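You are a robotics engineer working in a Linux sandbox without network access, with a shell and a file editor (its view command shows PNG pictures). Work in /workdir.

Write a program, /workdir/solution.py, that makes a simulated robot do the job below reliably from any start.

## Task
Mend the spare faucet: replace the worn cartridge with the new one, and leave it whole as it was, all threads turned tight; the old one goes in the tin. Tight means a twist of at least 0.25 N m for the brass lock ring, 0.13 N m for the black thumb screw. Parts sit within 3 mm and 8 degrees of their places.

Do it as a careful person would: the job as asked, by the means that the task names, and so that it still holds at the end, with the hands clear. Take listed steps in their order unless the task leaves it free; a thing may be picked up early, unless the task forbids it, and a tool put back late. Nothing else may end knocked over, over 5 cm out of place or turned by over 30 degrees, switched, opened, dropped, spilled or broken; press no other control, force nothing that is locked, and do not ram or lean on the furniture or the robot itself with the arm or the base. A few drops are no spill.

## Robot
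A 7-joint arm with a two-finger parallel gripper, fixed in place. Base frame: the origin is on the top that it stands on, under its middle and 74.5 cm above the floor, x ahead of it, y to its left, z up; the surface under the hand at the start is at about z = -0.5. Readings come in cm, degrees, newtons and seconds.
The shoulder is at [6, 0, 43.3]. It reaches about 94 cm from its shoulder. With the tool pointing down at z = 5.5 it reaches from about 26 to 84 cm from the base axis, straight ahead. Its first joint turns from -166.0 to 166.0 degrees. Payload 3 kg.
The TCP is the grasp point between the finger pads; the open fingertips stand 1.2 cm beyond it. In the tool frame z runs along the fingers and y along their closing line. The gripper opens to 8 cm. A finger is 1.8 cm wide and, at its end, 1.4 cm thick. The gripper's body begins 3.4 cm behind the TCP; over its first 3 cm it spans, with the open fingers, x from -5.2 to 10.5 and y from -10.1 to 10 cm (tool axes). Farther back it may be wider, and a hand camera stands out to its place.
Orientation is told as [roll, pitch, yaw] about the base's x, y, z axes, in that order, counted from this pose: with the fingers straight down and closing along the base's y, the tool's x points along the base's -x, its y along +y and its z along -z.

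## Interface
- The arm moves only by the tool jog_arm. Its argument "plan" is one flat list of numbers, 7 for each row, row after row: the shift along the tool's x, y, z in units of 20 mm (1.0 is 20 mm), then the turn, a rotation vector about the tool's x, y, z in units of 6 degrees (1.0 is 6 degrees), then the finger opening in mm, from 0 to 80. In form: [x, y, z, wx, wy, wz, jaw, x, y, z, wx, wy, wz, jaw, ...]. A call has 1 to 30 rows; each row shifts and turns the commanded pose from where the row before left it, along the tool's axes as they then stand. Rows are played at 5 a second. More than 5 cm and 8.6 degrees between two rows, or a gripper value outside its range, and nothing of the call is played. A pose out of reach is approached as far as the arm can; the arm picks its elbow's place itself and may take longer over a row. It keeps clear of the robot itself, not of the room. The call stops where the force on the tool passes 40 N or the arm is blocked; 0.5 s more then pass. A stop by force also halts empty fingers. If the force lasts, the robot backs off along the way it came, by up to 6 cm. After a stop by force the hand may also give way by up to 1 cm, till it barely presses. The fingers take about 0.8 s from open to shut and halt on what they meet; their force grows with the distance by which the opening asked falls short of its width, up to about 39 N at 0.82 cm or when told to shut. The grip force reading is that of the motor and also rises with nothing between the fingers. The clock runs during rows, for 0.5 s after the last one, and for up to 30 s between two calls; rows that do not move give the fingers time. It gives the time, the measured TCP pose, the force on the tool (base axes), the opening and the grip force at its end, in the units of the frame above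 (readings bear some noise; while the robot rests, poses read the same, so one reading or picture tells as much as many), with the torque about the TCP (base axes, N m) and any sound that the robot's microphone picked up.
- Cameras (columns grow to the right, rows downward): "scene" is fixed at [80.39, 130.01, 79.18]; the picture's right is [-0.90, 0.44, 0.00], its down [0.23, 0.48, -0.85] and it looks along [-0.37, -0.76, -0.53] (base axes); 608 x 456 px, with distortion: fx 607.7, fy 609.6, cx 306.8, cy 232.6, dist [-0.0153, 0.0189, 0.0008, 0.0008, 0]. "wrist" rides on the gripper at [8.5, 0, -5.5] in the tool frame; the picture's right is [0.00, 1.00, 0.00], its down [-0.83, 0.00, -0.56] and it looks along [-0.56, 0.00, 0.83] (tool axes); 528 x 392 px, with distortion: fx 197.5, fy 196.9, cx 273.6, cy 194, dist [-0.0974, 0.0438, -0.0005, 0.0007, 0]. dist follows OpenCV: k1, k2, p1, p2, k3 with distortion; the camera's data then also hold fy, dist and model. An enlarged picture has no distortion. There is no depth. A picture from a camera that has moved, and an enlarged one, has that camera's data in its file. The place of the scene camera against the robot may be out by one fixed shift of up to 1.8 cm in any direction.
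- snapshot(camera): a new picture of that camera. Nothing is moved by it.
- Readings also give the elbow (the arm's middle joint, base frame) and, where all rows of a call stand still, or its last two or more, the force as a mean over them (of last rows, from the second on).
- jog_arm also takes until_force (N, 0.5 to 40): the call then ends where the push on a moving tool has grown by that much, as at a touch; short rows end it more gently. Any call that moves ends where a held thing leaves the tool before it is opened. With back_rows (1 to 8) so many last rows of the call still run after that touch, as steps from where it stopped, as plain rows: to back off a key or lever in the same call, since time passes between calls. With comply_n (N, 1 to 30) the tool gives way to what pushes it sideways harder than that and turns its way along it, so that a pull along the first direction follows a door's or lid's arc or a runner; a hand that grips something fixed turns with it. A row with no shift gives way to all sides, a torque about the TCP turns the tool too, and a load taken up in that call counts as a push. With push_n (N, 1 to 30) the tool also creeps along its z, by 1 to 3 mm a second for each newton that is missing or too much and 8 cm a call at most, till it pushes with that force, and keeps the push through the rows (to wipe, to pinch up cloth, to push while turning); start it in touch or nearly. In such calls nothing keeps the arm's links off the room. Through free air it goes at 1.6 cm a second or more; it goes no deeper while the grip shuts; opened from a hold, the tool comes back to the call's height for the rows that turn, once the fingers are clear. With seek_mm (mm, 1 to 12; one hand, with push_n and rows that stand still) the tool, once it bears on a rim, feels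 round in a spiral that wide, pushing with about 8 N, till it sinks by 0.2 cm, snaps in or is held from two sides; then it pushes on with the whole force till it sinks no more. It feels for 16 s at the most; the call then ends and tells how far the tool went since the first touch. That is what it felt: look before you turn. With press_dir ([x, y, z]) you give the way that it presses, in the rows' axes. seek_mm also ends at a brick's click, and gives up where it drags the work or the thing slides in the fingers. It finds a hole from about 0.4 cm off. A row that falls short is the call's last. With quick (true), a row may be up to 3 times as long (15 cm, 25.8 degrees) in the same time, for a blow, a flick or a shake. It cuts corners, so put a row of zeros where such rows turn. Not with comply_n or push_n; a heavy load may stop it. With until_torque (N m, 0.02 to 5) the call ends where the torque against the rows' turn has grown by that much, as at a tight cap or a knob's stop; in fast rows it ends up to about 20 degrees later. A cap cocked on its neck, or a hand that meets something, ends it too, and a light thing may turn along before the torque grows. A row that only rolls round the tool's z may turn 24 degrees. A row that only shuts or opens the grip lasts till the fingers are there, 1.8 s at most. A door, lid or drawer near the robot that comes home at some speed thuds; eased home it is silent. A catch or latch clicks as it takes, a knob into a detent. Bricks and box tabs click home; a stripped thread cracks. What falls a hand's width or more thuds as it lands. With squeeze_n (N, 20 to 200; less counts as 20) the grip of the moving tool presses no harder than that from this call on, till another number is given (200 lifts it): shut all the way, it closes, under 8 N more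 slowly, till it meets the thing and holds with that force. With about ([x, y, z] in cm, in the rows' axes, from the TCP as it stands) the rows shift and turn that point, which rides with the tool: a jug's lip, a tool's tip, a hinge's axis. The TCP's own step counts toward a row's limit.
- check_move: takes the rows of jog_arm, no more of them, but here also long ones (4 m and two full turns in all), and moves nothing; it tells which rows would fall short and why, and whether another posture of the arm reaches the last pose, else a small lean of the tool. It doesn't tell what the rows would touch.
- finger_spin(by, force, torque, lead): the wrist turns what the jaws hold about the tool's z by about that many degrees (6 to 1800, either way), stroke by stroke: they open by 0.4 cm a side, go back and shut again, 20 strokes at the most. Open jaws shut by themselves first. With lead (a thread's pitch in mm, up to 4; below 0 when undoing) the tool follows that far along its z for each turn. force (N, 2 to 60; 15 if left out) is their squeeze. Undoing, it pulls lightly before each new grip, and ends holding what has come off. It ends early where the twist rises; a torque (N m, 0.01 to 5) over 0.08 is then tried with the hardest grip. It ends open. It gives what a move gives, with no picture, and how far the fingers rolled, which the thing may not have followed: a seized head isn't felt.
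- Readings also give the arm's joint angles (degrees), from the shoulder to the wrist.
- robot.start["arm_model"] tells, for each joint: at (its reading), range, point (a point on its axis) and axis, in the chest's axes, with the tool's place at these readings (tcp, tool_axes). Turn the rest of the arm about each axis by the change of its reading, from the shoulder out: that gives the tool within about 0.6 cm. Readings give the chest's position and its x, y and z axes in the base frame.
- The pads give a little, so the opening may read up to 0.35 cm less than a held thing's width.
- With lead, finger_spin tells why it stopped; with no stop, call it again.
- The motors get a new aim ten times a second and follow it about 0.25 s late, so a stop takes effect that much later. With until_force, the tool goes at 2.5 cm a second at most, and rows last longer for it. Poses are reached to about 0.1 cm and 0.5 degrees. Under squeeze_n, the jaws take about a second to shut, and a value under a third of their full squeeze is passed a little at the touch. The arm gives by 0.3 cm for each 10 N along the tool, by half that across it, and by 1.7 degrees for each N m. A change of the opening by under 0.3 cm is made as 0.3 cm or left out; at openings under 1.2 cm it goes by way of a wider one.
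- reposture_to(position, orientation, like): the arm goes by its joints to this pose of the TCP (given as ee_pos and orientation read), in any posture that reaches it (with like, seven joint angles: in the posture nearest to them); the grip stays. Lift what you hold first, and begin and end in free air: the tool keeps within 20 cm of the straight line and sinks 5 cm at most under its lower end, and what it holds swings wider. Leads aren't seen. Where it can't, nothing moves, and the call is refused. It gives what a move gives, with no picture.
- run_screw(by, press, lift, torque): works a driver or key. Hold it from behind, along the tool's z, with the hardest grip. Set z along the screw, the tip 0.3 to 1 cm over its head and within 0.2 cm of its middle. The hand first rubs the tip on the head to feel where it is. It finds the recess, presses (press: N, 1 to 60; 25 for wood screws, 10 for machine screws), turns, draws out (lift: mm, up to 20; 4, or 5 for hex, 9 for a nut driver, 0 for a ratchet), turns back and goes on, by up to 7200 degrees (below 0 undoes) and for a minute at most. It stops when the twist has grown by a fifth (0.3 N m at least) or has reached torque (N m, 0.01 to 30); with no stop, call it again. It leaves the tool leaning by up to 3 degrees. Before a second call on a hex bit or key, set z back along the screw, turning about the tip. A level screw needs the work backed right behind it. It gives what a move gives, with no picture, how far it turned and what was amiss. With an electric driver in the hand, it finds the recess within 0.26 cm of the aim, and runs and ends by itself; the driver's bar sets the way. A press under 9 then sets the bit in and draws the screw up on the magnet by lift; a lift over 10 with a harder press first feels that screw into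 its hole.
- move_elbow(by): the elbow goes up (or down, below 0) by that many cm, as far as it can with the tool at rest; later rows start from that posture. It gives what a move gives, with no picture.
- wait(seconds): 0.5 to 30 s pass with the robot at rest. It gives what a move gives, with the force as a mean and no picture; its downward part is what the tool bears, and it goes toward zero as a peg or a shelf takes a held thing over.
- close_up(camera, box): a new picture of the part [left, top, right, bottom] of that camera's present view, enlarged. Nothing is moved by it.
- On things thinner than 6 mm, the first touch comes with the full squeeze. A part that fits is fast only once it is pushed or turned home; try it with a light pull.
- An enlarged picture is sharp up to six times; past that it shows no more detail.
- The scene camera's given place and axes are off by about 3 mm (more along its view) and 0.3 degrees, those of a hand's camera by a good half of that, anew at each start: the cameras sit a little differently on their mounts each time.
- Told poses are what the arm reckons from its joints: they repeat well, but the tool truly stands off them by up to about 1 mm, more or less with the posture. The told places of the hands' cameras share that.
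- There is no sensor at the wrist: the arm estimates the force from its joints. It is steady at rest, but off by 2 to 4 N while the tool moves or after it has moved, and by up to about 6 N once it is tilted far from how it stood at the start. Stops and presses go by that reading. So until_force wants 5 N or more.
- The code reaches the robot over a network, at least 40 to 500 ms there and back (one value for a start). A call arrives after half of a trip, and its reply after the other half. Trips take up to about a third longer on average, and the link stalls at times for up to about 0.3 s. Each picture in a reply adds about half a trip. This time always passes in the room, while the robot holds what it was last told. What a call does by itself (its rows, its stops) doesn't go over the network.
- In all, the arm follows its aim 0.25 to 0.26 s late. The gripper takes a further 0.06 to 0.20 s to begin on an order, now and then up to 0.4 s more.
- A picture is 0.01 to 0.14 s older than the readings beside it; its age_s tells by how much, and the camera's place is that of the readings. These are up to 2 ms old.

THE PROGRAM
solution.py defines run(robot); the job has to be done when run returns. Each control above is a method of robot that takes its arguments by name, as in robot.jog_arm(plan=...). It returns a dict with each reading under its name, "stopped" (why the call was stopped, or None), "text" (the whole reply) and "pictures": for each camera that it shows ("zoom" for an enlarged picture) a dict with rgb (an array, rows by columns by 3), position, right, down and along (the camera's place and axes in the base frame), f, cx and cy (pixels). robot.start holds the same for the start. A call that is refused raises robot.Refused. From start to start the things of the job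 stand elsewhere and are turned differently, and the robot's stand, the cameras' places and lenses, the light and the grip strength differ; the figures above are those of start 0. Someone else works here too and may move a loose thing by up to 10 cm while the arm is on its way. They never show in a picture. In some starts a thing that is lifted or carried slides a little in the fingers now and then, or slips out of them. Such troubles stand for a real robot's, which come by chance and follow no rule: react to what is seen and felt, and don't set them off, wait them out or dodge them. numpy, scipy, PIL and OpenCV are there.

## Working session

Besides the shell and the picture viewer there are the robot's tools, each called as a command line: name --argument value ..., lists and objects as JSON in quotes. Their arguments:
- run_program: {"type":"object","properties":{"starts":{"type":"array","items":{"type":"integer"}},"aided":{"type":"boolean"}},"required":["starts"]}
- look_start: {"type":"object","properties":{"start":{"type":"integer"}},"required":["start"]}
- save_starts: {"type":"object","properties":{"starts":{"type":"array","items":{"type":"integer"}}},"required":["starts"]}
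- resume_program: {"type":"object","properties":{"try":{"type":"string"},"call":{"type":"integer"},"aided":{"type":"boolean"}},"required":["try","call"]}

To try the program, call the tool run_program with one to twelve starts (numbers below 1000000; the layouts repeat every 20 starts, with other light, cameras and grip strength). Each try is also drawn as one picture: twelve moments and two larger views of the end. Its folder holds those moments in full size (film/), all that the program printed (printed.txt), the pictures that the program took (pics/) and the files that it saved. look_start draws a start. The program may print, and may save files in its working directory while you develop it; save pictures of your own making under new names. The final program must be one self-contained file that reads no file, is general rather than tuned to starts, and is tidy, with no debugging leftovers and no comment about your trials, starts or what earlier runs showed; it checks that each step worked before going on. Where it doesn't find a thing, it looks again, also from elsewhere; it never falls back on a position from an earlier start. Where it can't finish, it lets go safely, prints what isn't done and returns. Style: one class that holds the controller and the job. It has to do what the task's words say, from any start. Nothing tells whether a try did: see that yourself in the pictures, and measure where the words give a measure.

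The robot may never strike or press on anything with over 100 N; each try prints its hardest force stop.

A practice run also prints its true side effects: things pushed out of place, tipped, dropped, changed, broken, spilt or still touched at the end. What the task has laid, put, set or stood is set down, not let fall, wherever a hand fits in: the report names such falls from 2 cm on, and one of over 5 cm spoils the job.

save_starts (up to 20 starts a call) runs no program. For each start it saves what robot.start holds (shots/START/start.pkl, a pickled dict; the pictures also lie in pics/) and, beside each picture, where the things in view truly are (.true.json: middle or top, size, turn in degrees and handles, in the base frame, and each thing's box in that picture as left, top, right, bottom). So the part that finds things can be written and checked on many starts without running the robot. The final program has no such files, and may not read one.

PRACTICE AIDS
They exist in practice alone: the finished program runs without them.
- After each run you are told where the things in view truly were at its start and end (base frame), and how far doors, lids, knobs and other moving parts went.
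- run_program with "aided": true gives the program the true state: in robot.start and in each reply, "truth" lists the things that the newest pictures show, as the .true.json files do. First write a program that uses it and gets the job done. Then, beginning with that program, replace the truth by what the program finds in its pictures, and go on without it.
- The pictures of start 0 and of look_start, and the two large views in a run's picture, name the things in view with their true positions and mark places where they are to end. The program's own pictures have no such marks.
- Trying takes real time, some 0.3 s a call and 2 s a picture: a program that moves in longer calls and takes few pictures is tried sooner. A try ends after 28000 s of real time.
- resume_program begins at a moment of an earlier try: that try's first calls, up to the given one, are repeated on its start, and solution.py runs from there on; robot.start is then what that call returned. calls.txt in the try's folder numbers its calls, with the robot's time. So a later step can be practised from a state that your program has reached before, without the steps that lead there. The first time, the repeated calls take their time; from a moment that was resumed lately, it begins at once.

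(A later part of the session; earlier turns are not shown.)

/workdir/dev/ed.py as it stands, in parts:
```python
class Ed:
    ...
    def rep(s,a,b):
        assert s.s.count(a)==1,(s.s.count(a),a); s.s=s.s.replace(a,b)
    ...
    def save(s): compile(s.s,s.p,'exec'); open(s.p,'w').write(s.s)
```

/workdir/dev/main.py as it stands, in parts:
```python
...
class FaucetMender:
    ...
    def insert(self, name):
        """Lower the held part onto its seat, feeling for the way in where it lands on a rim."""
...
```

```bash
cd /workdir && sed -n 920,1330p dev/main.py
```

```text
        def place(view, by):
            return view.camera @ inv(view.camera @ mount_error(by)) @ rough @ nudge(by) @ scaling(scale + by[11])

        slack = np.array([1, 1, 1, 0.1, 0.1, 3, 0.3, 0.3, 0.3, 0.3, 0.3, 0.05])
        by = polish(sights, place, np.r_[np.zeros(6), x, y, np.zeros(4)], slack, (5, 4, 3, 2, 2) + (1.5,) * 6)
        if min(match(view, self.shape('faucet'), place(view, by)) for view, _ in sights) < FAIR_MATCH:
            raise RuntimeError('the views of the faucet disagree')
        self.mount_error = self.mount_error @ mount_error(by)
        self.settle(rough[2, 3] + by[2], self.scale * (scale + by[11]))
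        self.note('faucet', 'room', rough @ shift(*by[:3]) @ turn(z=by[5]))
        # Views cannot tell the faucet's height from the camera's own; a touch on the lever does.
        offset = self.press('lever')
        self.mount_error = inv(self.mount) @ shift(z=-offset) @ self.mount @ self.mount_error
        self.settle(self.floor + offset, self.scale)

    def settle(self, floor, scale):
        """Adopt a new height of the board and a new size of the parts."""
        if abs(floor - self.floor) > 2 or abs(scale - 1) > 0.15:
            raise RuntimeError('the measures of the faucet disagree')
        for name, (carrier, relative) in self.places.items():
            relative[2, 3] += PARTS[name].seat * (scale - self.scale) if carrier in self.places else floor - self.floor
        self.floor = self.board[2, 3] = floor
        self.scale = scale
        self.solids.update(faucet_solids(scale))

    def survey(self):
        self.find_board()
        for name in ('faucet', 'tin', 'new'):
            self.note(name, 'lost', self.board)
        self.find('faucet')
        if (inv(self.board) @ self.pose('faucet'))[0, 0] < 0:
            self.board = self.board @ turn(z=180)
        leaflet = self.board @ shift(-self.board_size[0] - 1.8) @ turn(y=-29)
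        self.furniture = STAND + moved([box(-10, 0, -40, 40, -5, 32)], leaflet)
        self.calibrate()
        self.find('tin')
        self.find('new')
        # With the lever's height known by touch, a touch on the board settles the size of things.
        spots, costs = self.free_spots([[0, 0, 0]])
        offset = self.touch(spots @ shift(z=TIP) @ FINGERS_DOWN, costs, 8)
        self.settle(self.floor + offset, self.scale - offset / (PARTS['lever'].seat + PARTS['lever'].top))

    # ------------------------------------------------------------ handling

    def recover(self, name):
        """Find a part, or what carries it, if that is lost."""
        if 'lost' in self.chain(name):
            self.find(self.chain(name)[-2])

    def reach(self, name, goals, costs, lift):
        """Hover over one of some tool poses, given in a thing's frame, and see it there; tell which."""
        for _ in range(5):
            base, expected = self.chain(name)[-2], self.pose(name)
            chosen = self.approach([expected @ goal for goal in goals], costs, lift, base)
            if not self.see_standing(base):
                self.find(base)
            elif spacing(expected, self.pose(name)) < 0.6 and norm(rotvec(inv(expected) @ self.pose(name))) < 12:
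                return chosen
        raise RuntimeError(f'the {name} part cannot be made out from nearby')

    def grip(self, goal, width, squeeze=200):
        """Bring the open fingers round a part of some width and close them on it."""
        if spacing(self.aim, goal) < 1:
            self.go(shift(z=max(self.aim[2, 3] - goal[2, 3], 0)) @ goal)
        if not self.go(goal, 2.5, 8) and self.tool[2, 3] > goal[2, 3] + 0.3:
            raise RuntimeError('the fingers met something on their way to a part')
        self.fingers(0, squeeze)
        if abs(self.state['width'] - width) > (0.25 if goal[2, 2] < -0.9 else 0.45):
            raise RuntimeError('the fingers missed a part')

    def let_go(self):
        self.fingers(self.state['width'] + PLAY)

    def back_off(self, by, speed, target=None):
        """Move up, straight or along the fingers, whichever leaves more room."""
        self.go(self.roomiest([shift(z=by) @ self.aim, self.aim @ shift(z=-by)], target), speed)

    def release(self, carrier, pose):
        """Ease the push on the held part, let go of it and lift the hand away."""
        name = self.held()
        self.note(name, carrier, pose)
        self.rise(self.tool[2, 3] - self.aim[2, 3])
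        self.let_go()
        self.back_off(4.5, 8, self.chain(name)[-2])

    def touch(self, goals, costs, force):
        """Push down with the fingertips at the best of some tool poses; tell how far above it they stop."""
        goal = goals[self.approach(goals, costs, 4.5, 'faucet')]
        if self.steer(shift(z=1.2) @ goal, 2.5, 8):
            self.steer(shift(z=-1.8) @ goal, 0.8, force)
        height = self.tool[2, 3] - goal[2, 3]
        self.go(shift(z=max(height, 0) + 4.5) @ goal)
        return height

    def press(self, name, wrist=0):
        """Press on a fitted part; tell how far above its seat it stands."""
        part = PARTS[name]
        goals = [self.seat(name) @ turn(z=yaw) @ shift(z=part.top * self.scale + TIP) @ FINGERS_DOWN
                 for yaw in range(0, 360, part.grips)]
        self.fingers(part.straddle * self.scale)
        return self.touch(goals, [abs(wrist_turn(goal) - wrist) / 10 for goal in goals], part.push)

    def pick(self, name, goals, costs, width):
        """Grip a part with the best of some grasps and lift it clear; False where none can be reached."""
        self.fingers(width + PLAY)
        try:
            chosen = self.reach(name, goals, costs, 5 if 'faucet' in self.chain(name) else 3.5)
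        except LookupError:
            return False
        carrier, pose, fitted = self.places[name][0], self.pose(name), 'faucet' in self.chain(name)
        self.grip(pose @ goals[chosen], width)
        self.note(name, 'hand')
        self.places[name][1][1, 3] = inv(goals[chosen])[1, 3]
        if not fitted:
            self.back_off(1.8, 3)
        elif not (self.rise(0.8, 0.5, 14 if name in FASTENERS else 32)
                  and self.rise(max(PARTS[name].clear - self.height(name), 0), 1.5, 32)
                  and self.state['contact_force'][2] > -9):
            self.go(pose @ goals[chosen], 1.5, 10)
            self.release(carrier, pose)
            self.threaded.add(FASTENERS.get(name, name))
            raise RuntimeError(f'the {name} part does not come off')
        if self.chain('screw')[1] == name:
            self.note('screw', name, self.seat('screw'))
        self.see_held()
        return True

    def shove(self, name):
        """Push a loose part that the fingers cannot get round toward the open."""
        points = apply(self.pose(name), skin(self.solids[name]))
        if self.places[name][0] != 'room' or self.in_tin(points.mean(0)[:2]):
            raise LookupError(f'the hand cannot get at the {name} part')
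        self.fingers(0.1)
        others = self.shape('room', [name]) + self.furniture
        strokes, costs = [], []
        for way in (turn(z=yaw) for yaw in range(0, 360, 20)):
            steps = way @ [shift(x) for x in (0, 2, 4)] @ inv(way)
            gaps = distance(apply(steps[1:], points), others)
            merit = 2 * gaps.min() + gaps.sum() + 6 * self.on_board(apply(steps[-1], points)[:, :2], 1).mean()
            x, y, z = apply(inv(way), points).T
            for lane, spin, lean in product((y.mean(), y.min() + 1, y.max() - 1), range(0, 360, 45), (0, 30, -30)):
                met = abs(y - lane) < 1.4
                start = way @ shift(x[met].min() - 2, lane, z[met].max() - 0.8) @ turn(z=spin) @ turn(y=lean)
                strokes.append(steps @ start @ shift(z=TIP) @ FINGERS_DOWN)
                costs.append(abs(lane - y.mean()) + abs(lean) / 10 - merit)
        strokes = np.array(strokes)
        blocked = np.minimum(*(self.clearance(strokes[:, i], name) for i in (1, 2))) < 0.3
        stroke = strokes[self.approach(strokes[:, 0], np.where(blocked, np.inf, costs), 2.5)]
        if self.go(stroke[0], 2.0, 8):
            self.go(stroke[-1], 1.5, 8)
        self.back_off(3, 3, name)
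        self.find(name)

    def take(self, name):
        """Get a part into a grip from its top, first freeing it and righting it on the board if need be."""
        if self.setbacks > 1:
            self.find(name)
        for _ in range(7):
            if FASTENERS.get(name) in self.threaded:
                self.unscrew(FASTENERS[name])
            from_top = self.pick(name, *top_grasps(name, self.scale))
            if from_top and (name == 'screw' or tilt(FINGERS_DOWN @ self.places[name][1]) < 35):
                return
            spares = spare_grasps(name, self.scale, self.solids[name], self.pose(name))
            if from_top or any(self.pick(name, *grasps) for grasps in spares):
                self.park()
            else:
                self.shove(name)
        raise RuntimeError(f'the {name} part cannot be gripped from its top')

    def set_down(self, spots, costs, lift, target=None):
        """Set the held part on the best of some spots."""
        name = self.held()
        spot = spots[self.approach([spot @ inv(self.places[name][1]) for spot in spots], costs, lift, target)]
        self.see_held()
        if target == 'tin' and not (self.see_tin() and self.in_tin(spot[:2, 3])):
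            raise RuntimeError('the tin is not where it was')
        goal = spot @ inv(self.places[name][1])
        self.go(shift(z=lift) @ goal)
        self.go(shift(z=0.6) @ goal, 2.5, 6)
        self.go(shift(z=-1.4) @ goal, 0.8, 6)
        if self.tool[2, 3] > goal[2, 3] + 0.9:
            raise RuntimeError(f'something lies under the {name} part')
        self.release('room', shift(*(self.pose(name) - spot)[:2, 3]) @ spot)
        if tilt(spot) > 1 or not self.see_standing(name):
            self.find(name)

    def free_spots(self, extent):
        """Poses on the board with room for something that spans some points, and their costs."""
        things = skin(self.shape('room'), 9)
        tall = things[things[:, 2] > self.floor + 4.5]
        green = ndimage.uniform_filter(1.0 * chart(self.look(), self.floor)[GREEN], 12)
        wide, long = self.board_size - 3.1
        spots, costs = [], []
        for x, y, yaw in product(np.arange(wide, -wide, -2), np.arange(-long, long, 2), range(0, 360, 45)):
            spot = self.board @ shift(x, y) @ turn(z=yaw)
            points = apply(spot, np.array(extent))[:, :2]
            room, elbow_room = (norm(points[:, None] - others[:, :2], axis=-1).min() for others in (things, tall))
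            if room > 3.2 and 29 < radius(spot) < 76 and self.on_board(points, 3).all():
                spots.append(spot)
                costs.append(np.interp(room, [3, 5, 7], [10, 2, 0]) + max(0, 12 - elbow_room) / 2 - green[cell(spot)]
                             + 8 * ~self.on_board(spot[:2, 3], 5) + max(0, 4 - x) / 2
                             + max(0, abs(radius(spot) - 50) - 17) / 2 + spacing(spot, self.tool) / 20)
        return np.reshape(spots, (-1, 4, 4)), np.array(costs)

    def park(self):
        """Leave the held part on a roomy place, as upright as its grip allows, where the hand can come at its top."""
        name = self.held()
        spots, costs = self.free_spots([[x, 0, 0] for x in ((-3.3, 0.7, 4.2) if name == 'lever' else (0,))])
        way = turn(z=np.degrees(np.arctan2(*self.places[name][1][2, 1::-1])))
        lean = turn(y=48) if name in ('lever', 'screw') else turn(y=26) @ turn(z=180)
        regrasps = spots @ shift(z=2) @ way @ lean @ FINGERS_DOWN
        bother = [min(strain(goal), 50) for goal in regrasps] + 50 * (self.clearance(regrasps) < 0.6)
        for gap, angle in product((0, 0.7), TILTS[name]):
            rest = shift(z=gap) @ resting(self.solids[name], way @ turn(y=angle) @ inv(way))
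            with suppress(LookupError):
                return self.set_down(spots @ rest, costs + bother * (angle >= 90), 1.5)
        raise LookupError(f'there is no place for the {name} part')

    def insert(self, name):
        """Lower the held part onto its seat, feeling for the way in where it lands on a rim."""
        part = PARTS[name]
        seats = [shift(z=part.seat * self.scale) @ turn(z=yaw) for yaw in range(0, 360, part.seats)]
        for _ in range(3):
            goals = [seat @ inv(self.places[name][1]) for seat in seats]
            seat = seats[self.reach(part.carrier, goals, np.zeros(len(seats)), part.clear)]
            for height in (part.clear - 0.3, part.entry + 0.5):
                if not self.see_held():
                    raise RuntimeError(f'the {name} part sits askew in the fingers')
                goal = self.pose(part.carrier) @ seat @ inv(self.places[name][1])
                self.steer(shift(z=height) @ goal, 2.0, 8)
            self.steer(shift(z=part.entry + 0.25) @ goal, 0.8, 6)
            self.steer(shift(z=-0.6) @ goal, 0.8, 6)
            if self.height(name) > (part.entry - 0.15 if name == 'new' else 0.75):
                self.play([self.aim] * 3, push_n=6, seek_mm=3, press_dir=(-self.aim[2, :3]).tolist())
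            if name == 'new':
                self.rise(-self.height(name) - 1, 0.8, part.push)
            if self.height(name) < 0.9:
                return self.release(part.carrier, self.seat(name))
            self.rise(part.clear - self.height(name), 1.5, 32)
        raise RuntimeError(f'the {name} part does not go on')

    # ------------------------------------------------------------ threads

    def grip_thread(self, name, height, wrist, squeeze):
        """Swing the open fingers round a threaded part, some height above its seat, and grip it."""
        goal = over(self.seat(name), PARTS[name].tips * self.scale + TIP + height, wrist)
        self.roll(wrist_turn(self.aim) - wrist, 110)
        self.grip(goal, PARTS[name].width * self.scale, squeeze)

    def hover_thread(self, name, wrist):
        self.fingers(PARTS[name].width * self.scale + PLAY)
        goal = over(self.seat(name), PARTS[name].tips * self.scale + TIP, wrist)
        self.reach('faucet', [inv(self.pose('faucet')) @ goal @ turn(z=yaw) for yaw in (0, 120, 240)], [0, 5, 5], 5)

    def unscrew(self, name):
        """Turn a part until it lifts freely, and leave it resting on its thread."""
        thread = THREADS[name]
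        self.hover_thread(name, -110)
        self.grip_thread(name, 0, -110, 200)
        self.roll(-45, 25)
        self.let_go()
        for stroke in range(14):
            self.grip_thread(name, thread.pitch * min(stroke * 220 / 360, thread.turns), -110, 20)
            free = self.roll(-220, until_torque=RUNNING_TWIST)
            loose = (stroke > 2 or not free) and self.rise(0.6, 0.6, 7)
            if loose:
                self.rise(-0.5, 1.0)
            self.let_go()
            if loose:
                self.note(name, PARTS[name].carrier, shift(z=thread.pitch * thread.turns) @ self.seat(name))
                self.threaded.remove(name)
                return self.rise(5)
        raise RuntimeError(f'the {name} does not come undone')

    def twist(self, limit=np.inf):
        """The torque met while rolling on in small steps, which stop at a limit."""
        readings = []
        while len(readings) < 10:
            self.roll(2.5)
            readings.append(self.state['moment'][2])
            if len(readings) > 1 and min(readings[-2:]) > limit:
                return min(readings[-2:])
        return np.mean(readings[2:])

    def tighten(self, name):
        """Run a part down its thread with a light grip, then turn it with the hardest until it resists twice."""
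        thread = THREADS[name]
        self.hover_thread(name, 110)
        turns_left = thread.turns
        for _ in range(24):
            self.grip_thread(name, thread.pitch * max(turns_left, 0), 125, 20)
            self.rise(-0.15)
            free = self.roll(190, 35, until_torque=RUNNING_TWIST)
            turns_left -= (125 - wrist_turn(self.aim)) / 360
            self.let_go()
            if (turns_left < 0 or not free) and self.feels_tight(name):
                break
        else:
            raise RuntimeError(f'the {name} does not tighten')
        self.rise(5)
        self.note(name, PARTS[name].carrier, self.seat(name))
        if self.press(name) > 0.2:
            raise RuntimeError(f'the {name} binds above its seat')

    def feels_tight(self, name):
        thread = THREADS[name]
        wrist, idle = wrist_turn(self.aim), self.twist()
        for _ in range(2):
            self.grip_thread(name, 0, wrist, 200)
            twist = self.twist(idle + thread.ample) - idle
            self.let_go()
            if twist < thread.tight:
                return False
        return True

    # ------------------------------------------------------------ the job

    def remove(self, name):
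        """Take a part off the faucet and stand it on the board."""
        self.recover(name)
        if 'faucet' in self.chain(name):
            self.take(name)
            self.park()

    def discard(self, name):
        """Stand a part in the tin."""
        self.recover(name)
        if not self.in_tin((self.pose(name) @ shift(z=3))[:2, 3]):
            if self.setbacks:
                self.find('tin')
            self.take(name)
            along = [0, *np.linspace(-1, 1, 4) * (self.tin_size[1] - 3.3)]
            spots = [self.pose('tin') @ shift(0, y, TIN_FLOOR) @ turn(z=yaw)
                     for y, yaw in product(along, range(0, 360, 45))]
            self.set_down(spots, [spacing(spot, self.pose('tin')) for spot in spots], 5, 'tin')
        if not self.in_tin((self.pose(name) @ shift(z=3))[:2, 3]):
            raise RuntimeError(f'the {name} part is not in the tin')

    def fit(self, name):
        """Put a part on the faucet, and press it home unless it is threaded."""
        self.recover(name)
        if name == 'screw' and 'faucet' in self.chain(name):
            if self.press(name) > -0.5:
                return
            self.find(name)
        self.take(name)
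        self.insert(name)
        if name not in THREADS:
            for wrist in (0, -90, 45):
                height = self.press(name, wrist)
                if abs(height) < 0.15:
                    return
            self.note(name, PARTS[name].carrier if height > 0 else 'lost', shift(z=height) @ self.seat(name))
            raise RuntimeError(f'the {name} part is not home')

    def get_clear(self):
        """Put down whatever is held and lift the hand away."""
        try:
            if self.held():
                name = self.held()
                on_faucet = spacing(self.pose(name), self.pose('faucet')) < 3
                self.rise(max(PARTS[name].clear - self.height(name), 0) if on_faucet else 1.5, 1.5, 32)
                self.park()
        except self.troubles:
            if self.held():
                self.rise(self.floor - self.aim[2, 3], 2.0, 6)
                self.release('lost', self.pose(self.held()))
        self.fingers(self.state['width'] + 1.5 if self.opening == 0 else self.opening)
        self.go(within_reach(shift(z=np.clip(self.floor + 24 - self.aim[2, 3], 0, 6)) @ self.aim))
        if abs(self.state['joint angles'][4]) > 90:  # the wrist has turned over
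            aloft = over(within_radii(shift(*self.aim[:2, 3]), 34, 70), 32, 0)
            self.reposture(aloft, [easy_heading(aloft) - 45, 0, 0, 130, 0, 40, 0])

    def attempt(self, step, *arguments):
        """Try a step a few times, getting clear after each setback; tell the last setback if it never works."""
        setback = None
        for self.setbacks in range(6):
            try:
                if setback:
                    self.get_clear()
                step(*arguments)
                return None
            except self.troubles as trouble:
                setback = trouble
        return setback

    def mend(self):
        steps = [('find the faucet, the tin and the new cartridge', self.survey),
                 ('take off the thumb screw and the lever', self.remove, 'lever'),
                 ('take off the dome', self.remove, 'dome'),
                 ('take off the lock ring', self.remove, 'ring'),
                 ('put the worn cartridge in the tin', self.discard, 'worn'),
                 ('fit the new cartridge', self.fit, 'new'),
                 ('fit the lock ring', self.fit, 'ring'),
                 ('tighten the lock ring', self.tighten, 'ring'),
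                 ('fit the dome', self.fit, 'dome'),
                 ('fit the lever', self.fit, 'lever'),
                 ('fit the thumb screw', self.fit, 'screw'),
                 ('tighten the thumb screw', self.tighten, 'screw')]
        setback = None
        while steps and not (setback := self.attempt(*steps[0][1:])):
            del steps[0]
        self.attempt(self.get_clear)
        print(f'Not done ({setback}): ' + '; '.join(step[0] for step in steps) if steps else 'The faucet is mended.')


def run(robot):
    FaucetMender(robot).mend()
```

```bash
cd /workdir && cat dev/harness.py dev/mk.py dev/ed.py dev/s2.sh dev/f.sh dev/x6.py; cat dev/sim.py
```

```text
# ================================================================ DEV HARNESS
import pickle, traceback, time, base64, zlib, sys
NAMES = {'new cartridge': 'new', 'worn cartridge': 'worn', 'tap lever': 'lever', 'chrome dome': 'dome', 'black thumb screw': 'screw', 'brass lock ring': 'ring', 'spare faucet': 'faucet', 'scrap': 'tin', 'tap parts board': 'board'}
CENTRE = {'new': (0, 0, 3.55), 'worn': (0, 0, 3.55), 'lever': (3.27, 0, 1.35), 'dome': (0, 0, 1.38), 'screw': (0, 0, 1.17), 'ring': (0, 0, .85), 'faucet': (3.13, 0, 5.0), 'tin': (0, 0, .45)}
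KEEP = ('aim', 'opening', 'lens', 'mount', 'mount_error', 'tints', 'floor', 'scale', 'furniture', 'board', 'board_size', 'tin_size', 'places', 'threaded')
LOG = open('log.txt', 'w'); PICS = []; LAST = {}; JOINTS = []
np.set_printoptions(suppress=True, precision=2, linewidth=200)
_locate, _study = locate, study
def study(picture, *a):
    d = dict(picture); d['rgb'] = cv2.imencode('.jpg', picture['rgb'], [1, 95])[1]
    PICS.append(dict(pic=d, args=a[:2], tag='', camera='wrist')); v = _study(picture, *a); v.id = len(PICS) - 1; return v
_loose = locate_loose
def locate(*a):
    LAST['r'] = r = _locate(*a); return r
def locate_loose(views, n, solids, guesses, scatter):
    t0 = time.process_time(); r = _loose(views, n, solids, guesses, scatter); f = sys._getframe(1)
    j = f.f_locals['self']; ids = [v.id for v in views]
    PICS[ids[0]].update(tag=f'{n} {f.f_locals["carrier"]} {r[0]:.2f}', name=n, scatter=scatter, guesses=guesses, result=r, ids=ids)
    j.log('  hunch', ids[0], n, f.f_locals['carrier'], r[0], j.error(n, r[1]), f'{time.process_time() - t0:.1f}s')
    return r
class Proxy:
    def __init__(self, robot): self._r = robot; self.n = 0; self.start = robot.start; self.Refused = robot.Refused; self.job = None
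    def __getattr__(self, k):
        f = getattr(self._r, k)
        def g(**a):
            j = self.job
            if k == 'jog_arm' and j and j.held() and getattr(j, 'drop_in', None) is not None:
                rows = np.reshape(a['plan'], (-1, 7)); j.drop_in -= len(rows) * 0.2
                if j.drop_in < 0:
                    keep = max(1, int(len(rows) + j.drop_in / 0.2)); rows = np.vstack([rows, np.zeros((3, 7))])[:keep + 3]; rows[keep - 1:, 6] = 10 * j.state['width'] + 4; j.drop_in = None
                    self.n += 2; f(plan=rows.ravel().tolist()); r = dict(f(plan=[0.0] * 7)); r['stopped'] = 'the held thing left the tool'; j.log('DROP', j.held(), (inv(j.board) @ shift(*r['ee_pos']))[:3, 3]); j.dropped = j.held()
                    return r
            if self.n > CONFIG.get('most', 1e9): raise Done()
            self.n += 1; r = f(**a)
            if self.job: self.job.absorb(k, a, r)
            return r
        return g
class Done(BaseException): pass
class Dev(FaucetMender):
    def log(self, *a): print(self.robot.n, f"{self.state['clock']:.0f}s", *[round(float(v), 3) if isinstance(v, (float, np.floating)) else v for v in a], file=LOG, flush=True)
    def absorb(self, k, a, r):
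        if 'elbow' in r and self.board is not None: self.elbows.append(apply(inv(self.pose('faucet')), np.array([r['elbow']]))[0, 0])
        if 'joint angles' in r: JOINTS.append((self.robot.n, k, r['joint angles'], r['elbow'], r['ee_pos'], r['orientation']))
        if r.get('heard'): self.log('heard', r['heard'])
        if k == 'check_move' and 'fall short' in r['text']: self.log('check', r['text'][:130])
        if r.get('stopped') and "row's line" not in r['stopped']: self.log('STOP', r['stopped'][:70], r.get('the tool went since the first touch', ''), r['moment'][2], r['joint angles'][6])
        if k == 'reposture_to': self.log('elbow', self.state['joint angles'][2], r['joint angles'][2], np.subtract(r['ee_pos'], self.state['ee_pos']), r['clock'] - self.state['clock'])
        for t in r.get('truth') or []:
            n = NAMES.get(t['name'])
            if n:
                t['c'] = np.array(t.get('centre', t.get('top'))); o = self.T.get(n); self.T[n] = t
                if o is not None and n in self.places and 'hand' not in self.chain(n) and norm(o['c'] - t['c']) > 0.9: self.log('!! MOVED', n, o['c'], t['c'], t.get('tilt'), 'tool', self.tool[:3, 3])
    def error(self, n, pose):
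        if n not in self.T: return ''
        t = self.T[n]; e = apply(pose, np.array([CENTRE[n]]) * self.scale)[0] - t['c']; p = {'new': 90, 'worn': 90, 'tin': 180}.get(n, 360)
        tilt = np.degrees(np.arccos(np.clip(pose[2, 2], -1, 1)))
        return f"err {e} tilt {tilt:.1f}/{t.get('tilt')}" + ('' if n in ('ring', 'dome', 'screw') else f" yaw {(heading(pose) - t['yaw'] + 90 + p / 2) % p - p / 2:.1f}")
    def yaws(self):
        T = self.T
        if all(n in T for n in ('faucet', 'lever', 'new')): f = T['faucet']['yaw']; return f"F{f:.0f} L{(T['lever']['yaw'] - f + 180) % 360 - 180:.0f}/{T['lever']['tilt']} N{(T['new']['yaw'] - f + 45) % 90 - 45:.0f}"
    def snap(self):
        d = {k: getattr(self, k) for k in KEEP}; d['lens'] = {**self.lens, 'rgb': self.lens['rgb'].shape}; d['furniture'] = self.furniture[2:]; d['tin'] = self.solids.get('tin')
        return pickle.loads(pickle.dumps(d))
    def restore(self, d):
        vars(self).update(d); self.lens = {**self.lens, 'rgb': np.zeros(self.lens['rgb'], np.uint8)}; self.furniture = STAND + self.furniture
        self.solids = faucet_solids(self.scale)
        if d['tin']: self.solids['tin'] = d['tin']
    def look(self, *a):
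        v = super().look(*a); s = self.snap(); s['furniture'] = []
        PICS[-1].update(snap=s, tool=self.tool, width=self.state['width'], truth=dict(self.T), tag='wide'); return v
    def see(self, name, scatter, guesses=None, *a):
        c = self.places[name][0]; before = self.pose(name); t0 = time.process_time(); ok = super().see(name, scatter, guesses, *a); score, pose = LAST['r']
        PICS[-1].update(tag=f'{name} {c} {score:.2f}', name=name, scatter=scatter, guesses=guesses, result=(score, pose))
        d = inv(self.tool) @ pose @ inv(before) @ self.tool
        self.log('see' if ok else 'MISS', f'#{len(PICS) - 1}', name, c, score, self.error(name, pose), f'chg {d[:3, 3]} {rotvec(d).round(1)}' if c == 'hand' else '', f'{time.process_time() - t0:.1f}s')
        return ok
    def see_tin(self):
        ok = super().see_tin(); self.log('tin', f'#{len(PICS) - 1}', ok, ok and (self.error('tin', self.pose('tin')), self.tin_size * 2), self.T.get('tin', {}).get('size')); return ok
    def find_board(self):
        super().find_board(); t = self.T.get('board', {}); self.log('board', self.board[:2, 3], heading(self.board), self.board_size * 2, t.get('c'), t.get('yaw'), t.get('size'))
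    def calibrate(self):
        super().calibrate(); self.log('CAL', self.scale, 'floor', self.floor, self.T.get('faucet', {}).get('foot_top_z'), self.error('dome', self.pose('dome')), self.mount_error[:3, 3], rotvec(self.mount_error))
    def press(self, name, *a, **k):
        h = super().press(name, *a, **k); self.log('PRESS', name, h, self.T.get(name, {}).get('tilt'), self.yaws()); return h
    def grip(self, goal, width, squeeze=200):
        name = sys._getframe(1).f_locals.get('name')
        if sys._getframe(1).f_code.co_name == 'pick': self.drop_in = CONFIG.get('drops', {}).pop(self.key, None)
        try: super().grip(goal, width, squeeze)
        finally: self.log('grip' if sys._getframe(1).f_code.co_name == 'pick' else '  stroke', name, self.state['width'] / self.scale, self.state['grip_force'], (inv(goal) @ self.tool)[:3, 3], self.state['contact_force'], self.T.get(name, {}).get('yaw'), self.yaws())
    def pick(self, name, *a):
        r = super().pick(name, *a); self.log('  lifted' if r else 'NOGRASP', name, len(a[0]), self.state['contact_force']); return r
    def shove(self, name):
        p = self.pose(name); self.log('DRAG', name, (inv(self.pose('faucet')) @ p)[:3, 3]); super().shove(name); self.log('DRAG to', (inv(self.pose('faucet')) @ self.pose(name))[:3, 3])
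    def survey(self):
        super().survey(); self.log('SURVEY', self.scale, 'floor', self.floor, self.T.get('faucet', {}).get('foot_top_z'))
    def approach(self, goals, costs, lift, target=None):
        t0 = time.process_time(); i = super().approach(goals, costs, lift, target); g = goals[i]
        if len(goals) > 3: self.log('approach', len(goals), 'wrist', round(wrist_turn(g)), 'lean', round(np.degrees(np.arccos(min(1, -g[2, 2])))), 'gap', self.clearance([g], target), 'at', (inv(self.board) @ g)[:2, 3], 'r', round(radius(g)), f'{time.process_time() - t0:.1f}s')
        return i
    def twist(self, *a):
        r = super().twist(*a); self.log('  twist', r, *a); return r
    def steer(self, goal, speed, force):
        ok = super().steer(goal, speed, force)
        if self.held(): n = self.held(); self.log('  steer', ok, 'h', self.height(n), 'off', (self.pose(n) - self.seat(n))[:2, 3], self.state['contact_force'], 'tilt', self.T.get(n, {}).get('tilt'))
        return ok
    def release(self, carrier, pose):
        n = self.held(); self.log('release', n, carrier, 'dz', self.pose(n)[2, 3] - pose[2, 3], self.state['contact_force'], 'tilt', self.T.get(n, {}).get('tilt'), self.yaws()); super().release(carrier, pose)
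    def attempt(self, step, *a):
        key = ' '.join([step.__name__, *a])
        self.key = key
        if self.skip:
            if key != self.skip: return None
            self.skip = None
        self.log('====', key, 'elbow', self.elbows and np.array([min(self.elbows), max(self.elbows), self.elbows[-1]]).round()); self.elbows = []; abs(self.state['joint angles'][2]) > 50 and self.log('!! POSTURE', self.state['joint angles']); self.states[key] = (self.robot.n, self.snap())
        if key == CONFIG.get('stop'): raise Done()
        if key in CONFIG: CONFIG[key](self)
        def logged(*a):
            try: step(*a)
            except self.troubles as e:
                self.log('!! SETBACK', e, [f.name for f in traceback.extract_tb(e.__traceback__)][1:], self.state['joint angles']); raise
        return super().attempt(logged, *a)
    def verdict(self):
        T = self.T
        if not all(n in T for n in PARTS): return
        f = T['faucet']; z0 = f['foot_top_z'][0]
        self.log('END', {n: (round(T[n]['foot_top_z'][0] - z0 - (PARTS[n].seat + 11.93 * (n == 'screw')) * float(self.scale), 2), T[n]['tilt']) for n in PARTS if n != 'worn'},
                 'lever yaw', T['lever']['yaw'] - f['yaw'], 'new yaw', (T['new']['yaw'] - f['yaw'] + 45) % 90 - 45, 'worn', T['worn']['c'] - T['tin']['c'], 'faucet', f['yaw'] - self.yaw0 if hasattr(self, 'yaw0') else '')
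def run(robot):
    p = Proxy(robot)
    if 'resume' in CONFIG:
        j = Dev.__new__(Dev); j.robot = p; j.troubles = RuntimeError, LookupError, robot.Refused; j.setbacks, j.dice = 0, np.random.default_rng(0); j.threaded = set(); j.skip, blob = CONFIG['resume']; j.restore(pickle.loads(zlib.decompress(base64.b64decode(blob)))); j.read(robot.wait(seconds=0.5)); p.n = CONFIG['call'] + 1
    else: j = Dev(p); j.skip = None
    j.T = {}; j.elbows = []; j.states = {}; p.job = j; j.absorb('', {}, robot.start)
    if 'faucet' in j.T: j.yaw0 = j.T['faucet']['yaw']
    try: j.mend()
    except Done: pass
    except Exception: j.log('CRASH', traceback.format_exc())
    finally:
        j.verdict(); pickle.dump(JOINTS, open('joints.pkl', 'wb')); pickle.dump(PICS, open('pics.pkl', 'wb')); pickle.dump(j.states, open('states.pkl', 'wb'))
CONFIG = {}
"""mk.py [stop=key] [resume=run:key] [extra=file]"""
import sys, pickle, zlib, base64
s = open('/workdir/dev/main.py').read() + open('/workdir/dev/harness.py').read()
for a in sys.argv[1:]:
    k, v = a.split('=', 1)
    if k == 'stop': s += f"CONFIG['stop'] = {v!r}\n"
    if k == 'extra': s += open(v).read()
    if k == 'resume':
        run, key = v.split(':'); n, d = pickle.load(open(f'/workdir/runs/{run}/states.pkl', 'rb'))[key]; print('resume at call', n)
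        s += f"CONFIG['resume'] = {key!r}, {base64.b64encode(zlib.compress(pickle.dumps(d)))!r}\nCONFIG['call'] = {n}\n"
compile(s, 'solution.py', 'exec'); open('/workdir/solution.py', 'w').write(s)
class Ed:
    def __init__(s,p='/workdir/dev/main.py'): s.p=p; s.s=open(p).read()
    def rep(s,a,b):
        assert s.s.count(a)==1,(s.s.count(a),a); s.s=s.s.replace(a,b)
    def span(s,a,b,new):
        i=s.s.index(a); j=s.s.index(b,i); s.s=s.s[:i]+new+s.s[j:]
    def save(s): compile(s.s,s.p,'exec'); open(s.p,'w').write(s.s)
export OMP_NUM_THREADS=1; timeout 560 python3 dev/sim.py $1 $2 > /tmp/s1.txt 2>&1 & timeout 560 python3 dev/sim.py $1 $2 $2 > /tmp/s2.txt 2>&1; wait
cat /tmp/s1.txt /tmp/s2.txt > /tmp/s.txt; echo "$1: $(grep -c ^OK /tmp/s.txt) ok of $(grep -c . /tmp/s.txt), grips $(grep -o grip /tmp/s.txt | wc -l) drags $(grep -o drag /tmp/s.txt | wc -l)"; grep -v "^OK" /tmp/s.txt | cut -c1-170
awk -v a=$2 -v b=$3 '$1>=a && $1<=b' runs/$1/log.txt | grep -E "${4:-grip |release|approach|SETBACK|MISS|hunch.* 0\.[4567][0-9]* err|PRESS|DROP}" | sed -E "s/'//g; s/ F-?[0-9]+ L.*//; s/ [0-9.]+s$//; s/^([0-9]+) [0-9]+s/\1/; s/  +/ /g" | cut -c1-${5:-130}
rng = np.random.default_rng()
CONFIG['drops'] = {'remove lever': rng.uniform(3, 6), 'remove dome': rng.uniform(5.5, 8), 'remove ring': rng.uniform(5, 7.5), 'discard worn': rng.uniform(4.5, 7), 'fit new': rng.uniform(0.8, 4), 'fit ring': rng.uniform(0.8, 4), 'fit dome': rng.uniform(0.8, 4), 'fit lever': rng.uniform(0.8, 4)}
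CONFIG['drops'] = {k: v for k, v in CONFIG['drops'].items() if rng.uniform() < 0.5}
CONFIG['most'] = 1500
CONFIG['stop'] = 'tighten screw'
"""sim.py name count [seed]: kinematic trial of recoveries"""
import sys, glob, time; sys.path.insert(0,'/workdir/dev')
from off import *
from fk import M
AX=np.array(M['axis']); PT=np.array(M['point']); AT=np.array(M['at']); RG=np.array(M['range'])
E=np.eye(4); E[:3,:3]=np.array(M['tool_axes']).T; E[:3,3]=M['tcp']
def fkj(q):
    T=shift(z=43.3); A=[];P=[]
    for a,p,d in zip(AX,PT,np.radians(q-AT)):
        A.append(T[:3,:3]@a); P.append(T[:3,:3]@p+T[:3,3]); G=np.eye(4); r=G[:3,:3]=cv2.Rodrigues(a*d)[0]; G[:3,3]=p-r@p; T=T@G
    T=T@E; A=np.array(A); return T,np.r_[np.radians(np.cross(A,T[:3,3]-P)).T,A.T]
def ik(G,q,n=6):
    for _ in range(n):
        T,J=fkj(q); e=np.r_[G[:3,3]-T[:3,3],np.degrees(cv2.Rodrigues(G[:3,:3]@T[:3,:3].T)[0].ravel())]
        if abs(e).max()<0.15: return q,True
        d=J.T@np.linalg.solve(J@J.T+1e-4*np.eye(6),e); out=(q+d<RG[:,0])|(q+d>RG[:,1])
        if out.any(): J=J*~out; d=J.T@np.linalg.solve(J@J.T+1e-4*np.eye(6),e)
        q=np.clip(q+d*min(1,25/abs(d).max()),*RG.T)
    return q,False
class Sim(FaucetMender):
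    def follow(self,poses):
        q=np.array(self.state['joint angles'])
        for p in poses:
            q,ok=ik(p,q,8)
            if not ok: return q,False
        return q,True
    def reachable(self,stops):
        self.checks+=1
        return self.follow([p for a,b in zip([self.aim,*stops],stops) for p in between(a,b,4,10)])[1]
    def play(self,poses,**o):
        q,ok=self.follow(poses)
        if not ok: raise RuntimeError(f'out of reach {q}')
        self.state['joint angles']=q; self.aim=self.tool=poses[-1]; return True
    def reposture(self,pose,like):
        q,ok=ik(pose,np.array(like,float),30)
        if ok: self.state['joint angles']=q; self.aim=self.tool=pose
    def fingers(self,o,squeeze=200): self.opening=o; self.state['width']=o
    def grip(self,goal,width,squeeze=200): self.go(goal); self.opening=0; self.state['width']=width; self.story.append(f'grip{width:.1f}@{180-tilt(goal):.0f}')
    def look(self,*a): return None
    def see_standing(self,n): return True
    def see_held(self): return True
    def see_tin(self): return True
    def release(self,carrier,pose):
        n=self.held(); self.go(pose@inv(self.places[n][1])); self.story.append(f'set{tilt(pose):.0f}@{180-tilt(self.aim):.0f}'); super().release(carrier,pose)
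    def find(self,n):
        if n not in PARTS: return
        p=self.pose(n); t=tilt(p); c=apply(p,skin(self.solids[n])); c=(c.min(0)+c.max(0))/2
        if self.in_tin(c[:2]): return
        if t>1:
            ax=unit(np.cross([0,0,1],p[:3,2])); new=0 if t<80 else 90 if t<120 else 180
            att=turn(*ax*(new-t))@p; att[:3,3]=0
            self.note(n,'room',shift(*c[:2],self.floor)@resting(self.solids[n],att))
        for _ in self.circle(p): pass
    def shove(self,n): self.story.append('drag'); self.pushed=n; super().shove(n)
    def go(self,goal,speed=10.0,force=None):
        if (speed,force)==(1.5,8): self.note(self.pushed,'room',shift(*0.8*(goal-self.aim)[:3,3])@self.pose(self.pushed))
        return super().go(goal,speed,force)
main.chart=lambda v,h: np.ones((11,*GRID.shape[:2]))
def trial(name,seed,verbose=False):
    rng=np.random.default_rng(seed); key='discard worn' if name=='worn' else 'fit '+name
    R=[r for r in sorted(glob.glob('/workdir/runs/0[34]*/states.pkl')) if 38<=int(r.split('/')[3][:3])<=44]
    while True:
        r=R[rng.integers(len(R))].split('/')[3]
        try: j=job(r,key)
        except (KeyError,EOFError): continue
        if all(tilt(j.pose(n))<5 and 'lost' not in j.chain(n) for n in PARTS if n!=name): break
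    j.__class__=Sim; j.story=[]; j.checks=0; j.troubles=RuntimeError,LookupError; j.threaded=set(); j.state['contact_force']=[0,0,0]
    j.reposture(over(j.pose('faucet'),27,0),[easy_heading(j.pose('faucet'))-45,0,0,130,0,40,0])
    j.note(name,'lost')
    if name=='lever': j.note('screw','lost')
    while True:
        t={'worn':90,'new':90,'screw':rng.choice([90,180]),'lever':180}.get(name) or rng.choice([90,180])
        a=rng.uniform(0,6.3); d=rng.uniform(7,20)
        p=j.pose('faucet')@shift(d*np.cos(a),d*np.sin(a))@resting(j.solids[name],turn(z=rng.uniform(0,360))@turn(y=t)); pts=apply(p,skin(j.solids[name]))
        if j.on_board(pts[:,:2],0.5).all() and distance(pts,j.shape('room'))>0 and 24<radius(p)<80: break
    j.note(name,'room',p); t0=time.time()
    def step(n):
        try: (j.discard if name=='worn' else j.take)(n)
        except j.troubles as e: j.story.append('!'+str(e)[:22]); raise
    if verbose: return j,step
    ok=False
    for j.setbacks in range(2):
        try:
            if j.setbacks: j.get_clear()
            step(name); ok=True; break
        except j.troubles: pass
    print('OK ' if ok else 'BAD',seed,r,(inv(j.pose('faucet'))@p)[:2,3].round(),f'r{radius(p):.0f}',' '.join(j.story)[:170],j.checks,f'{time.time()-t0:.0f}s',flush=True)
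if __name__=='__main__':
    s=int(sys.argv[3]) if len(sys.argv)>3 else 0
    for seed in range(s,s+int(sys.argv[2])): trial(sys.argv[1],seed)
```

```bash
cd /workdir && cat /tmp/bash_jobs.1000/fb4130f42d96/stdout; cp dev/main.py dev/main_049.py; python3 dev/mk.py resume=048_start78:"fit lever"
```

```text
new: 28 ok of 30, grips 81 drags 29
BAD 12 042_start18 [ 8. -6.] r58 drag drag grip2.3@15 !there is no place for  set90@15 22 99s
BAD 13 044_start18 [10. 10.] r43 drag drag drag drag drag drag drag !the new part cannot be drag drag drag drag drag drag drag !the new part cannot be 56 68s
dome: 28 ok of 30, grips 76 drags 13
BAD 25 041_start54 [ 2. 12.] r42 grip5.0@10 !out of reach [ 55.24   3 5s
BAD 27 042_start4 [10.  1.] r58 drag drag drag drag !no clear way within re drag !no clear way within re 12 18s
screw: 22 ok of 30, grips 75 drags 34
BAD 0 042_start19 [7. 2.] r57 drag !no clear way within re drag !no clear way within re 0 8s
BAD 8 042_start5 [11.  1.] r46 drag !no clear way within re drag !no clear way within re 0 7s
BAD 10 041_start55 [ 8. -3.] r58 drag !no clear way within re drag !no clear way within re 0 7s
BAD 11 041_start54 [9. 2.] r51 drag !no clear way within re drag !no clear way within re 0 9s
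BAD 19 042_start17 [ 8. -5.] r61 drag !no clear way within re drag !no clear way within re 0 7s
BAD 20 041_start55 [6. 4.] r51 drag !no clear way within re drag !no clear way within re 0 9s
BAD 22 041_start45 [13.  3.] r45 drag drag drag drag drag drag drag !the screw part cannot  drag drag drag drag drag drag drag !the screw part cannot  56 48s
BAD 25 041_start54 [11. -1.] r53 drag !no clear way within re drag !no clear way within re 0 7s
resume at call 628
```

resume_program --try "048_start78" --call 628 --aided true

```text
start 78: the program ran to its end; ended at 2131 s after 662 calls; force stops 0; side effects: none; picture: runs/049_start78/film.png
truly, at the start (base frame, cm): new cartridge middle [42.4, 3.1, 3.6], turned 171.0 degrees; tap lever middle [56.0, 13.5, 13.1], turned -166.0 degrees; chrome dome middle [56.8, 10.4, 10.2], turned -166.0 degrees; black thumb screw middle [56.8, 10.4, 13.6], turned -166.0 degrees; scrap top [74.8, 24.2, 0.4], turned -166.0 degrees; tap leaflet middle [55.0, -12.9, 13.2], turned -165.0 degrees; spare faucet middle [56.1, 13.4, 5.0], turned -166.0 degrees; tap parts board middle [55.6, 15.5, -0.4], turned -166.0 degrees
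truly, at the end (base frame, cm): tap lever middle [56.1, 13.4, 13.1], turned -170.0 degrees; chrome dome middle [56.6, 10.2, 10.2], turned -166.0 degrees; black thumb screw middle [56.6, 10.2, 13.6], turned 163.0 degrees; worn cartridge middle [74.6, 24.1, 3.9], turned -121.0 degrees; scrap top [74.8, 24.3, 0.4], turned -166.0 degrees; spare faucet middle [56.0, 13.2, 5.0], turned -170.0 degrees; tap parts board middle [55.5, 15.6, -0.4], turned -166.0 degrees; tap leaflet middle [55.0, -12.9, 13.2], turned -165.0 degrees; tin middle [74.8, 24.3, 1.3], turned -166.0 degrees
The faucet is mended.
```

```bash
cd /workdir && ls runs | tail -5 && bash dev/f.sh 049_start78 0 5000 "grip |release|approach|SETBACK|MISS|hunch.* 0\.[4567][0-9]* err|PRESS|DROP|DRAG|====|END|MOVED|STOP" 170 | head -100
```

```text
048_start80
048_start81
048_start82
048_start83
049_start78
629 ==== fit lever elbow [3. 3. 3.]
631 DRAG lever [-2.91 9.18 2.29]
635 approach 1296 wrist 21 lean 0 gap [0.59] at [-10.81 8.15] r 44
637 !! MOVED lever [46.3 2.7 1.6] [43.5 3.8 1.1] 176 tool [49.92 3.13 4.44]
688 hunch 9 lever room 0.681 err [-0.04 0.06 0.2 ] tilt 178.7/176 yaw -62.6
688 DRAG to [-0.33 13.07 2.43]
694 approach 144 wrist 34 lean 16 gap [0.85] at [-11.84 15.65] r 37
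698 grip lever 2.076 42.3 [-0.01 -0.15 0.05] [-0.9, -1.8, -0.7] 170.0
704 approach 489 wrist -66 lean 9 gap [1.85] at [ 7.19 22.69] r 31
708 release lever room dz -0.46 [-1.3, -1.1, -1.6] tilt 178
728 hunch 16 lever room 0.647 err [-0.04 0.02 0.53] tilt 175.4/176 yaw -8.2
735 approach 144 wrist -66 lean 1 gap [0.9] at [ 7.26 22.56] r 31
739 grip lever 2.055 42.3 [-0.13 0.09 -0.05] [0.1, -2.0, 0.3] 103.0
744 STOP stopped in row 15: the held thing left the tool; the commanded pose is -0.2 -22.0
744 !! SETBACK a part slipped out of the fingers [fit, take, park, set_down, approach, approach, travel, play] [41.5, 41.3, -18.6, 148.4, -60.8, -17.3, -22.0]
788 hunch 28 lever room 0.607 err [-0.11 -0.09 0.32] tilt 161.0/161 yaw 36.4
794 approach 144 wrist 5 lean 9 gap [2.75] at [ 9.01 20.68] r 33
798 grip lever 2.096 42.3 [ 0.08 -0.01 0.15] [-0.2, -0.5, 0.2] 175.0
801 !! SETBACK there is no place for the lever part [fit, take, park] [76.6, 40.6, -24.0, 143.8, 129.2, 16.9, -156.0]
804 release lever lost dz 0.0 [0.8, -1.6, -1.9] tilt 164
852 hunch 41 lever room 0.633 err [-0.11 -0.07 0.39] tilt 162.4/163 yaw 37.8
865 hunch 44 lever room 0.619 err [-0.09 -0.08 0.23] tilt 165.1/163 yaw 32.7
871 approach 144 wrist 5 lean 7 gap [1.65] at [ 9.16 20.49] r 34
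875 grip lever 2.086 41.8 [0.1 0.11 0.01] [-0.3, -1.9, 0.1] 176.0
884 approach 489 wrist 112 lean 22 gap [0.34] at [ 9.02 17.01] r 37
888 release lever room dz 0.025 [-1.3, -1.7, 0.4] tilt 180
890 !! MOVED lever [32.5 19.8 2. ] [32.5 19.7 1.1] 176 tool [36.63 20.53 1.53]
904 hunch 51 lever room 0.677 err [0.05 0.02 0.43] tilt 175.6/176 yaw 0.3
910 approach 144 wrist -68 lean 46 gap [0.78] at [ 9.12 16.97] r 37
914 grip lever 2.076 41.3 [-0.1 -0.04 0.02] [-0.4, -2.2, 2.5] -80.0
922 approach 489 wrist 116 lean 61 gap [1.72] at [ 9.26 14.38] r 39
926 release lever room dz 0.046 [-0.6, -3.3, 1.7] tilt 70
928 !! MOVED lever [37.5 20.8 5.3] [30.1 19.4 1.1] 176 tool [39.11 21.21 9.18]
982 hunch 67 lever room 0.635 err [ 0.1 -0.04 0.37] tilt 176.5/176 yaw 6.0
993 approach 144 wrist -80 lean 3 gap [0.92] at [ 9.9 27.15] r 28
997 grip lever 2.055 42.3 [ 0.11 -0.07 -0.14] [0.6, -2.0, -0.8] 99.0
1003 approach 489 wrist 119 lean 2 gap [0.87] at [ 7.34 15.18] r 38
1007 release lever room dz 0.266 [-0.4, -1.9, 0.0] tilt 180
1027 hunch 74 lever room 0.671 err [ 0. -0.02 0.37] tilt 176.8/176 yaw 15.2
1033 approach 144 wrist -60 lean 47 gap [0.53] at [ 7.4 14.95] r 38
1037 grip lever 2.076 42.2 [0.08 0.16 0.01] [-0.9, -2.2, 3.0] -74.0
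1046 approach 489 wrist 116 lean 66 gap [0.82] at [ 9.26 11.52] r 42
1050 release lever room dz 0.042 [-0.1, -2.4, 0.8] tilt 55
1052 !! MOVED lever [39.5 21.3 5. ] [42.8 22. 1.4] 0 tool [42.31 21.96 8.44]
1107 hunch 90 lever room 0.565 err [-0.03 -0.03 0.46] tilt 0.0/0 yaw 1.0
1112 approach 39 wrist -59 lean 0 gap [1.5] at [ 8.89 13.87] r 40
1116 grip lever 3.643 42.3 [0.01 0.03 0.01] [-2.4, -0.6, -0.6] 107.0
1129 release lever faucet dz 0.008 [0.0, -3.8, -0.8] tilt 1
1139 PRESS lever 0.02 4
1139 ==== fit screw elbow [-14. 25. -2.]
1144 approach 234 wrist -9 lean 40 gap [1.81] at [ 0.11 19.45] r 32
1148 grip screw 1.974 42.3 [0.04 0.04 0.05] [-2.2, -1.8, 0.5] 146.0
1154 approach 18 wrist 87 lean 51 gap [2.15] at [-5.91 -0.74] r 52
1161 release screw lever dz 0.411 [1.2, -2.0, 2.0] tilt 1
1164 ==== tighten screw elbow [-7. 4. -6.]
1189 STOP stopped in row 19: the torque grew by the amount asked; the commanded -0.09 -60.3
1242 STOP stopped in row 19: the torque grew by the amount asked; the commanded -0.2 -56.0
1285 approach 18 wrist 7 lean 0 gap [4.65] at [-5.32 -0.16] r 52
1288 PRESS screw 0.019 0
1288 ==== get_clear elbow [-6. 9. 4.]
1290 END {new: (0.01, 0), ring: (-0.08, 0), dome: (-0.09, 0), lever: (-0.02, 0), screw: (-0.14, 0)} lever yaw 0.0 new yaw 0.0 worn [-0.2 -0.3 3.5] faucet -3.0
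```

```bash
cd /workdir && python3 - <<'E'
import sys; sys.path.insert(0,'dev')
from ed import Ed
e=Ed(); e.rep("(0, 15, 30, 45, 58, 70, 180)","(0, 15, 30, 45, 56, 64, 180)"); e.save()
E
bash dev/f.sh 048_start74 0 5000 "====|SETBACK|MISS|MOVED|heard" 170 | tail -32; python3 dev/mk.py resume=048_start74:"fit screw"
```

```text
0 ==== survey elbow [2. 2. 2.]
102 ==== remove lever elbow [ 5. 14. 14.]
187 ==== remove dome elbow [-2. 14. 13.]
196 heard pop
210 ==== remove ring elbow [ 9. 13. 13.]
286 ==== discard worn elbow [-3. 15. 8.]
310 ==== fit new elbow [3. 8. 8.]
341 ==== fit ring elbow [ 7. 10. 8.]
364 ==== tighten ring elbow [ 6. 11. 6.]
452 ==== fit dome elbow [ 0. 14. 9.]
481 heard snap
482 ==== fit lever elbow [ 8. 17. 9.]
494 !! SETBACK a part slipped out of the fingers [fit, insert, reach, approach, approach, travel, play] [42.5, 9.4, -4.1, 163.4, 5.3, 6.6, -1.0]
495 !! MOVED screw [35.7 11.7 1.5] [37. 10.4 1.3] 90 tool [34.17 21.22 15.42]
670 ==== fit screw elbow [ 1. 17. 5.]
688 MISS #106 screw hand 0.0 err [ 0.24 -0.03 -0.01] tilt 0.3/1 chg [0.04 0.01 0.02] [-0.1 -0.1 0.1]
689 MISS #107 screw hand 0.0 err [ 0.16 -0.01 0.01] tilt 0.7/1 chg [-0.05 0.01 0.08] [-0.1 0.7 0.1]
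689 !! SETBACK the screw part sits askew in the fingers [fit, insert] [8.1, 48.8, 5.5, 85.9, 17.9, 93.8, -158.5]
693 heard thud
694 heard thud, thud
694 !! MOVED screw [37.3 47.4 -1.8] [ 35.4 99.2 -73.2] 114 tool [37.41 24.17 19.82]
695 !! MOVED screw [ 35.4 99.2 -73.2] [ 35.3 100.7 -73.8] 56 tool [37.43 24.16 19.81]
961 !! SETBACK the screw part is nowhere to be seen [fit, recover, find, search] [18.6, -12.2, 12.5, 159.3, 4.5, 32.6, 66.8]
1205 !! SETBACK the screw part is nowhere to be seen [fit, recover, find, search] [26.5, -11.9, 4.1, 159.2, 1.5, 32.8, 69.0]
1433 !! SETBACK the screw part is nowhere to be seen [fit, recover, find, search] [46.0, -12.4, -17.1, 159.2, -6.3, 33.0, -155.6]
1665 !! SETBACK the screw part is nowhere to be seen [fit, recover, find, search] [19.5, -12.2, 11.6, 159.3, 4.6, 32.7, 66.4]
1882 !! SETBACK the screw part is nowhere to be seen [fit, recover, find, search] [18.3, -12.2, 13.0, 159.4, 5.0, 32.6, 66.6]
1882 ==== get_clear elbow [-2. 20. 15.]
resume at call 670
```

resume_program --try "048_start74" --call 670 --aided true

```text
start 74: the program ran to its end; ended at 1284 s after 93 calls; force stops 0; side effects: none; picture: runs/050_start74/film.png
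truly, at the start (base frame, cm): new cartridge middle [46.0, 16.6, 3.7], turned -3.0 degrees; tap lever middle [54.0, 21.9, 13.1], turned -145.0 degrees; chrome dome middle [55.9, 19.3, 10.3], turned -145.0 degrees; black thumb screw middle [55.9, 19.3, 13.8], turned 174.0 degrees; scrap top [68.2, 39.0, 0.6], turned -145.0 degrees; tap leaflet middle [69.1, -2.4, 13.7], turned -154.0 degrees; spare faucet middle [54.1, 21.8, 5.2], turned -145.0 degrees
truly, at the end (base frame, cm): tap lever middle [54.0, 22.0, 13.0], turned -146.0 degrees; chrome dome middle [55.9, 19.3, 10.3], turned -65.0 degrees; black thumb screw middle [72.9, 15.8, 0.6], turned 12.0 degrees; worn cartridge middle [68.3, 39.0, 4.1], turned -98.0 degrees; scrap top [68.2, 39.0, 0.6], turned -145.0 degrees; spare faucet middle [54.1, 21.8, 5.2], turned -145.0 degrees; tap parts board middle [52.9, 23.6, -0.2], turned -145.0 degrees; tap leaflet middle [69.1, -2.4, 13.7], turned -154.0 degrees; tin middle [68.2, 39.0, 1.5], turned -145.0 degrees
Not done (the fingers missed a part): tighten the thumb screw
```

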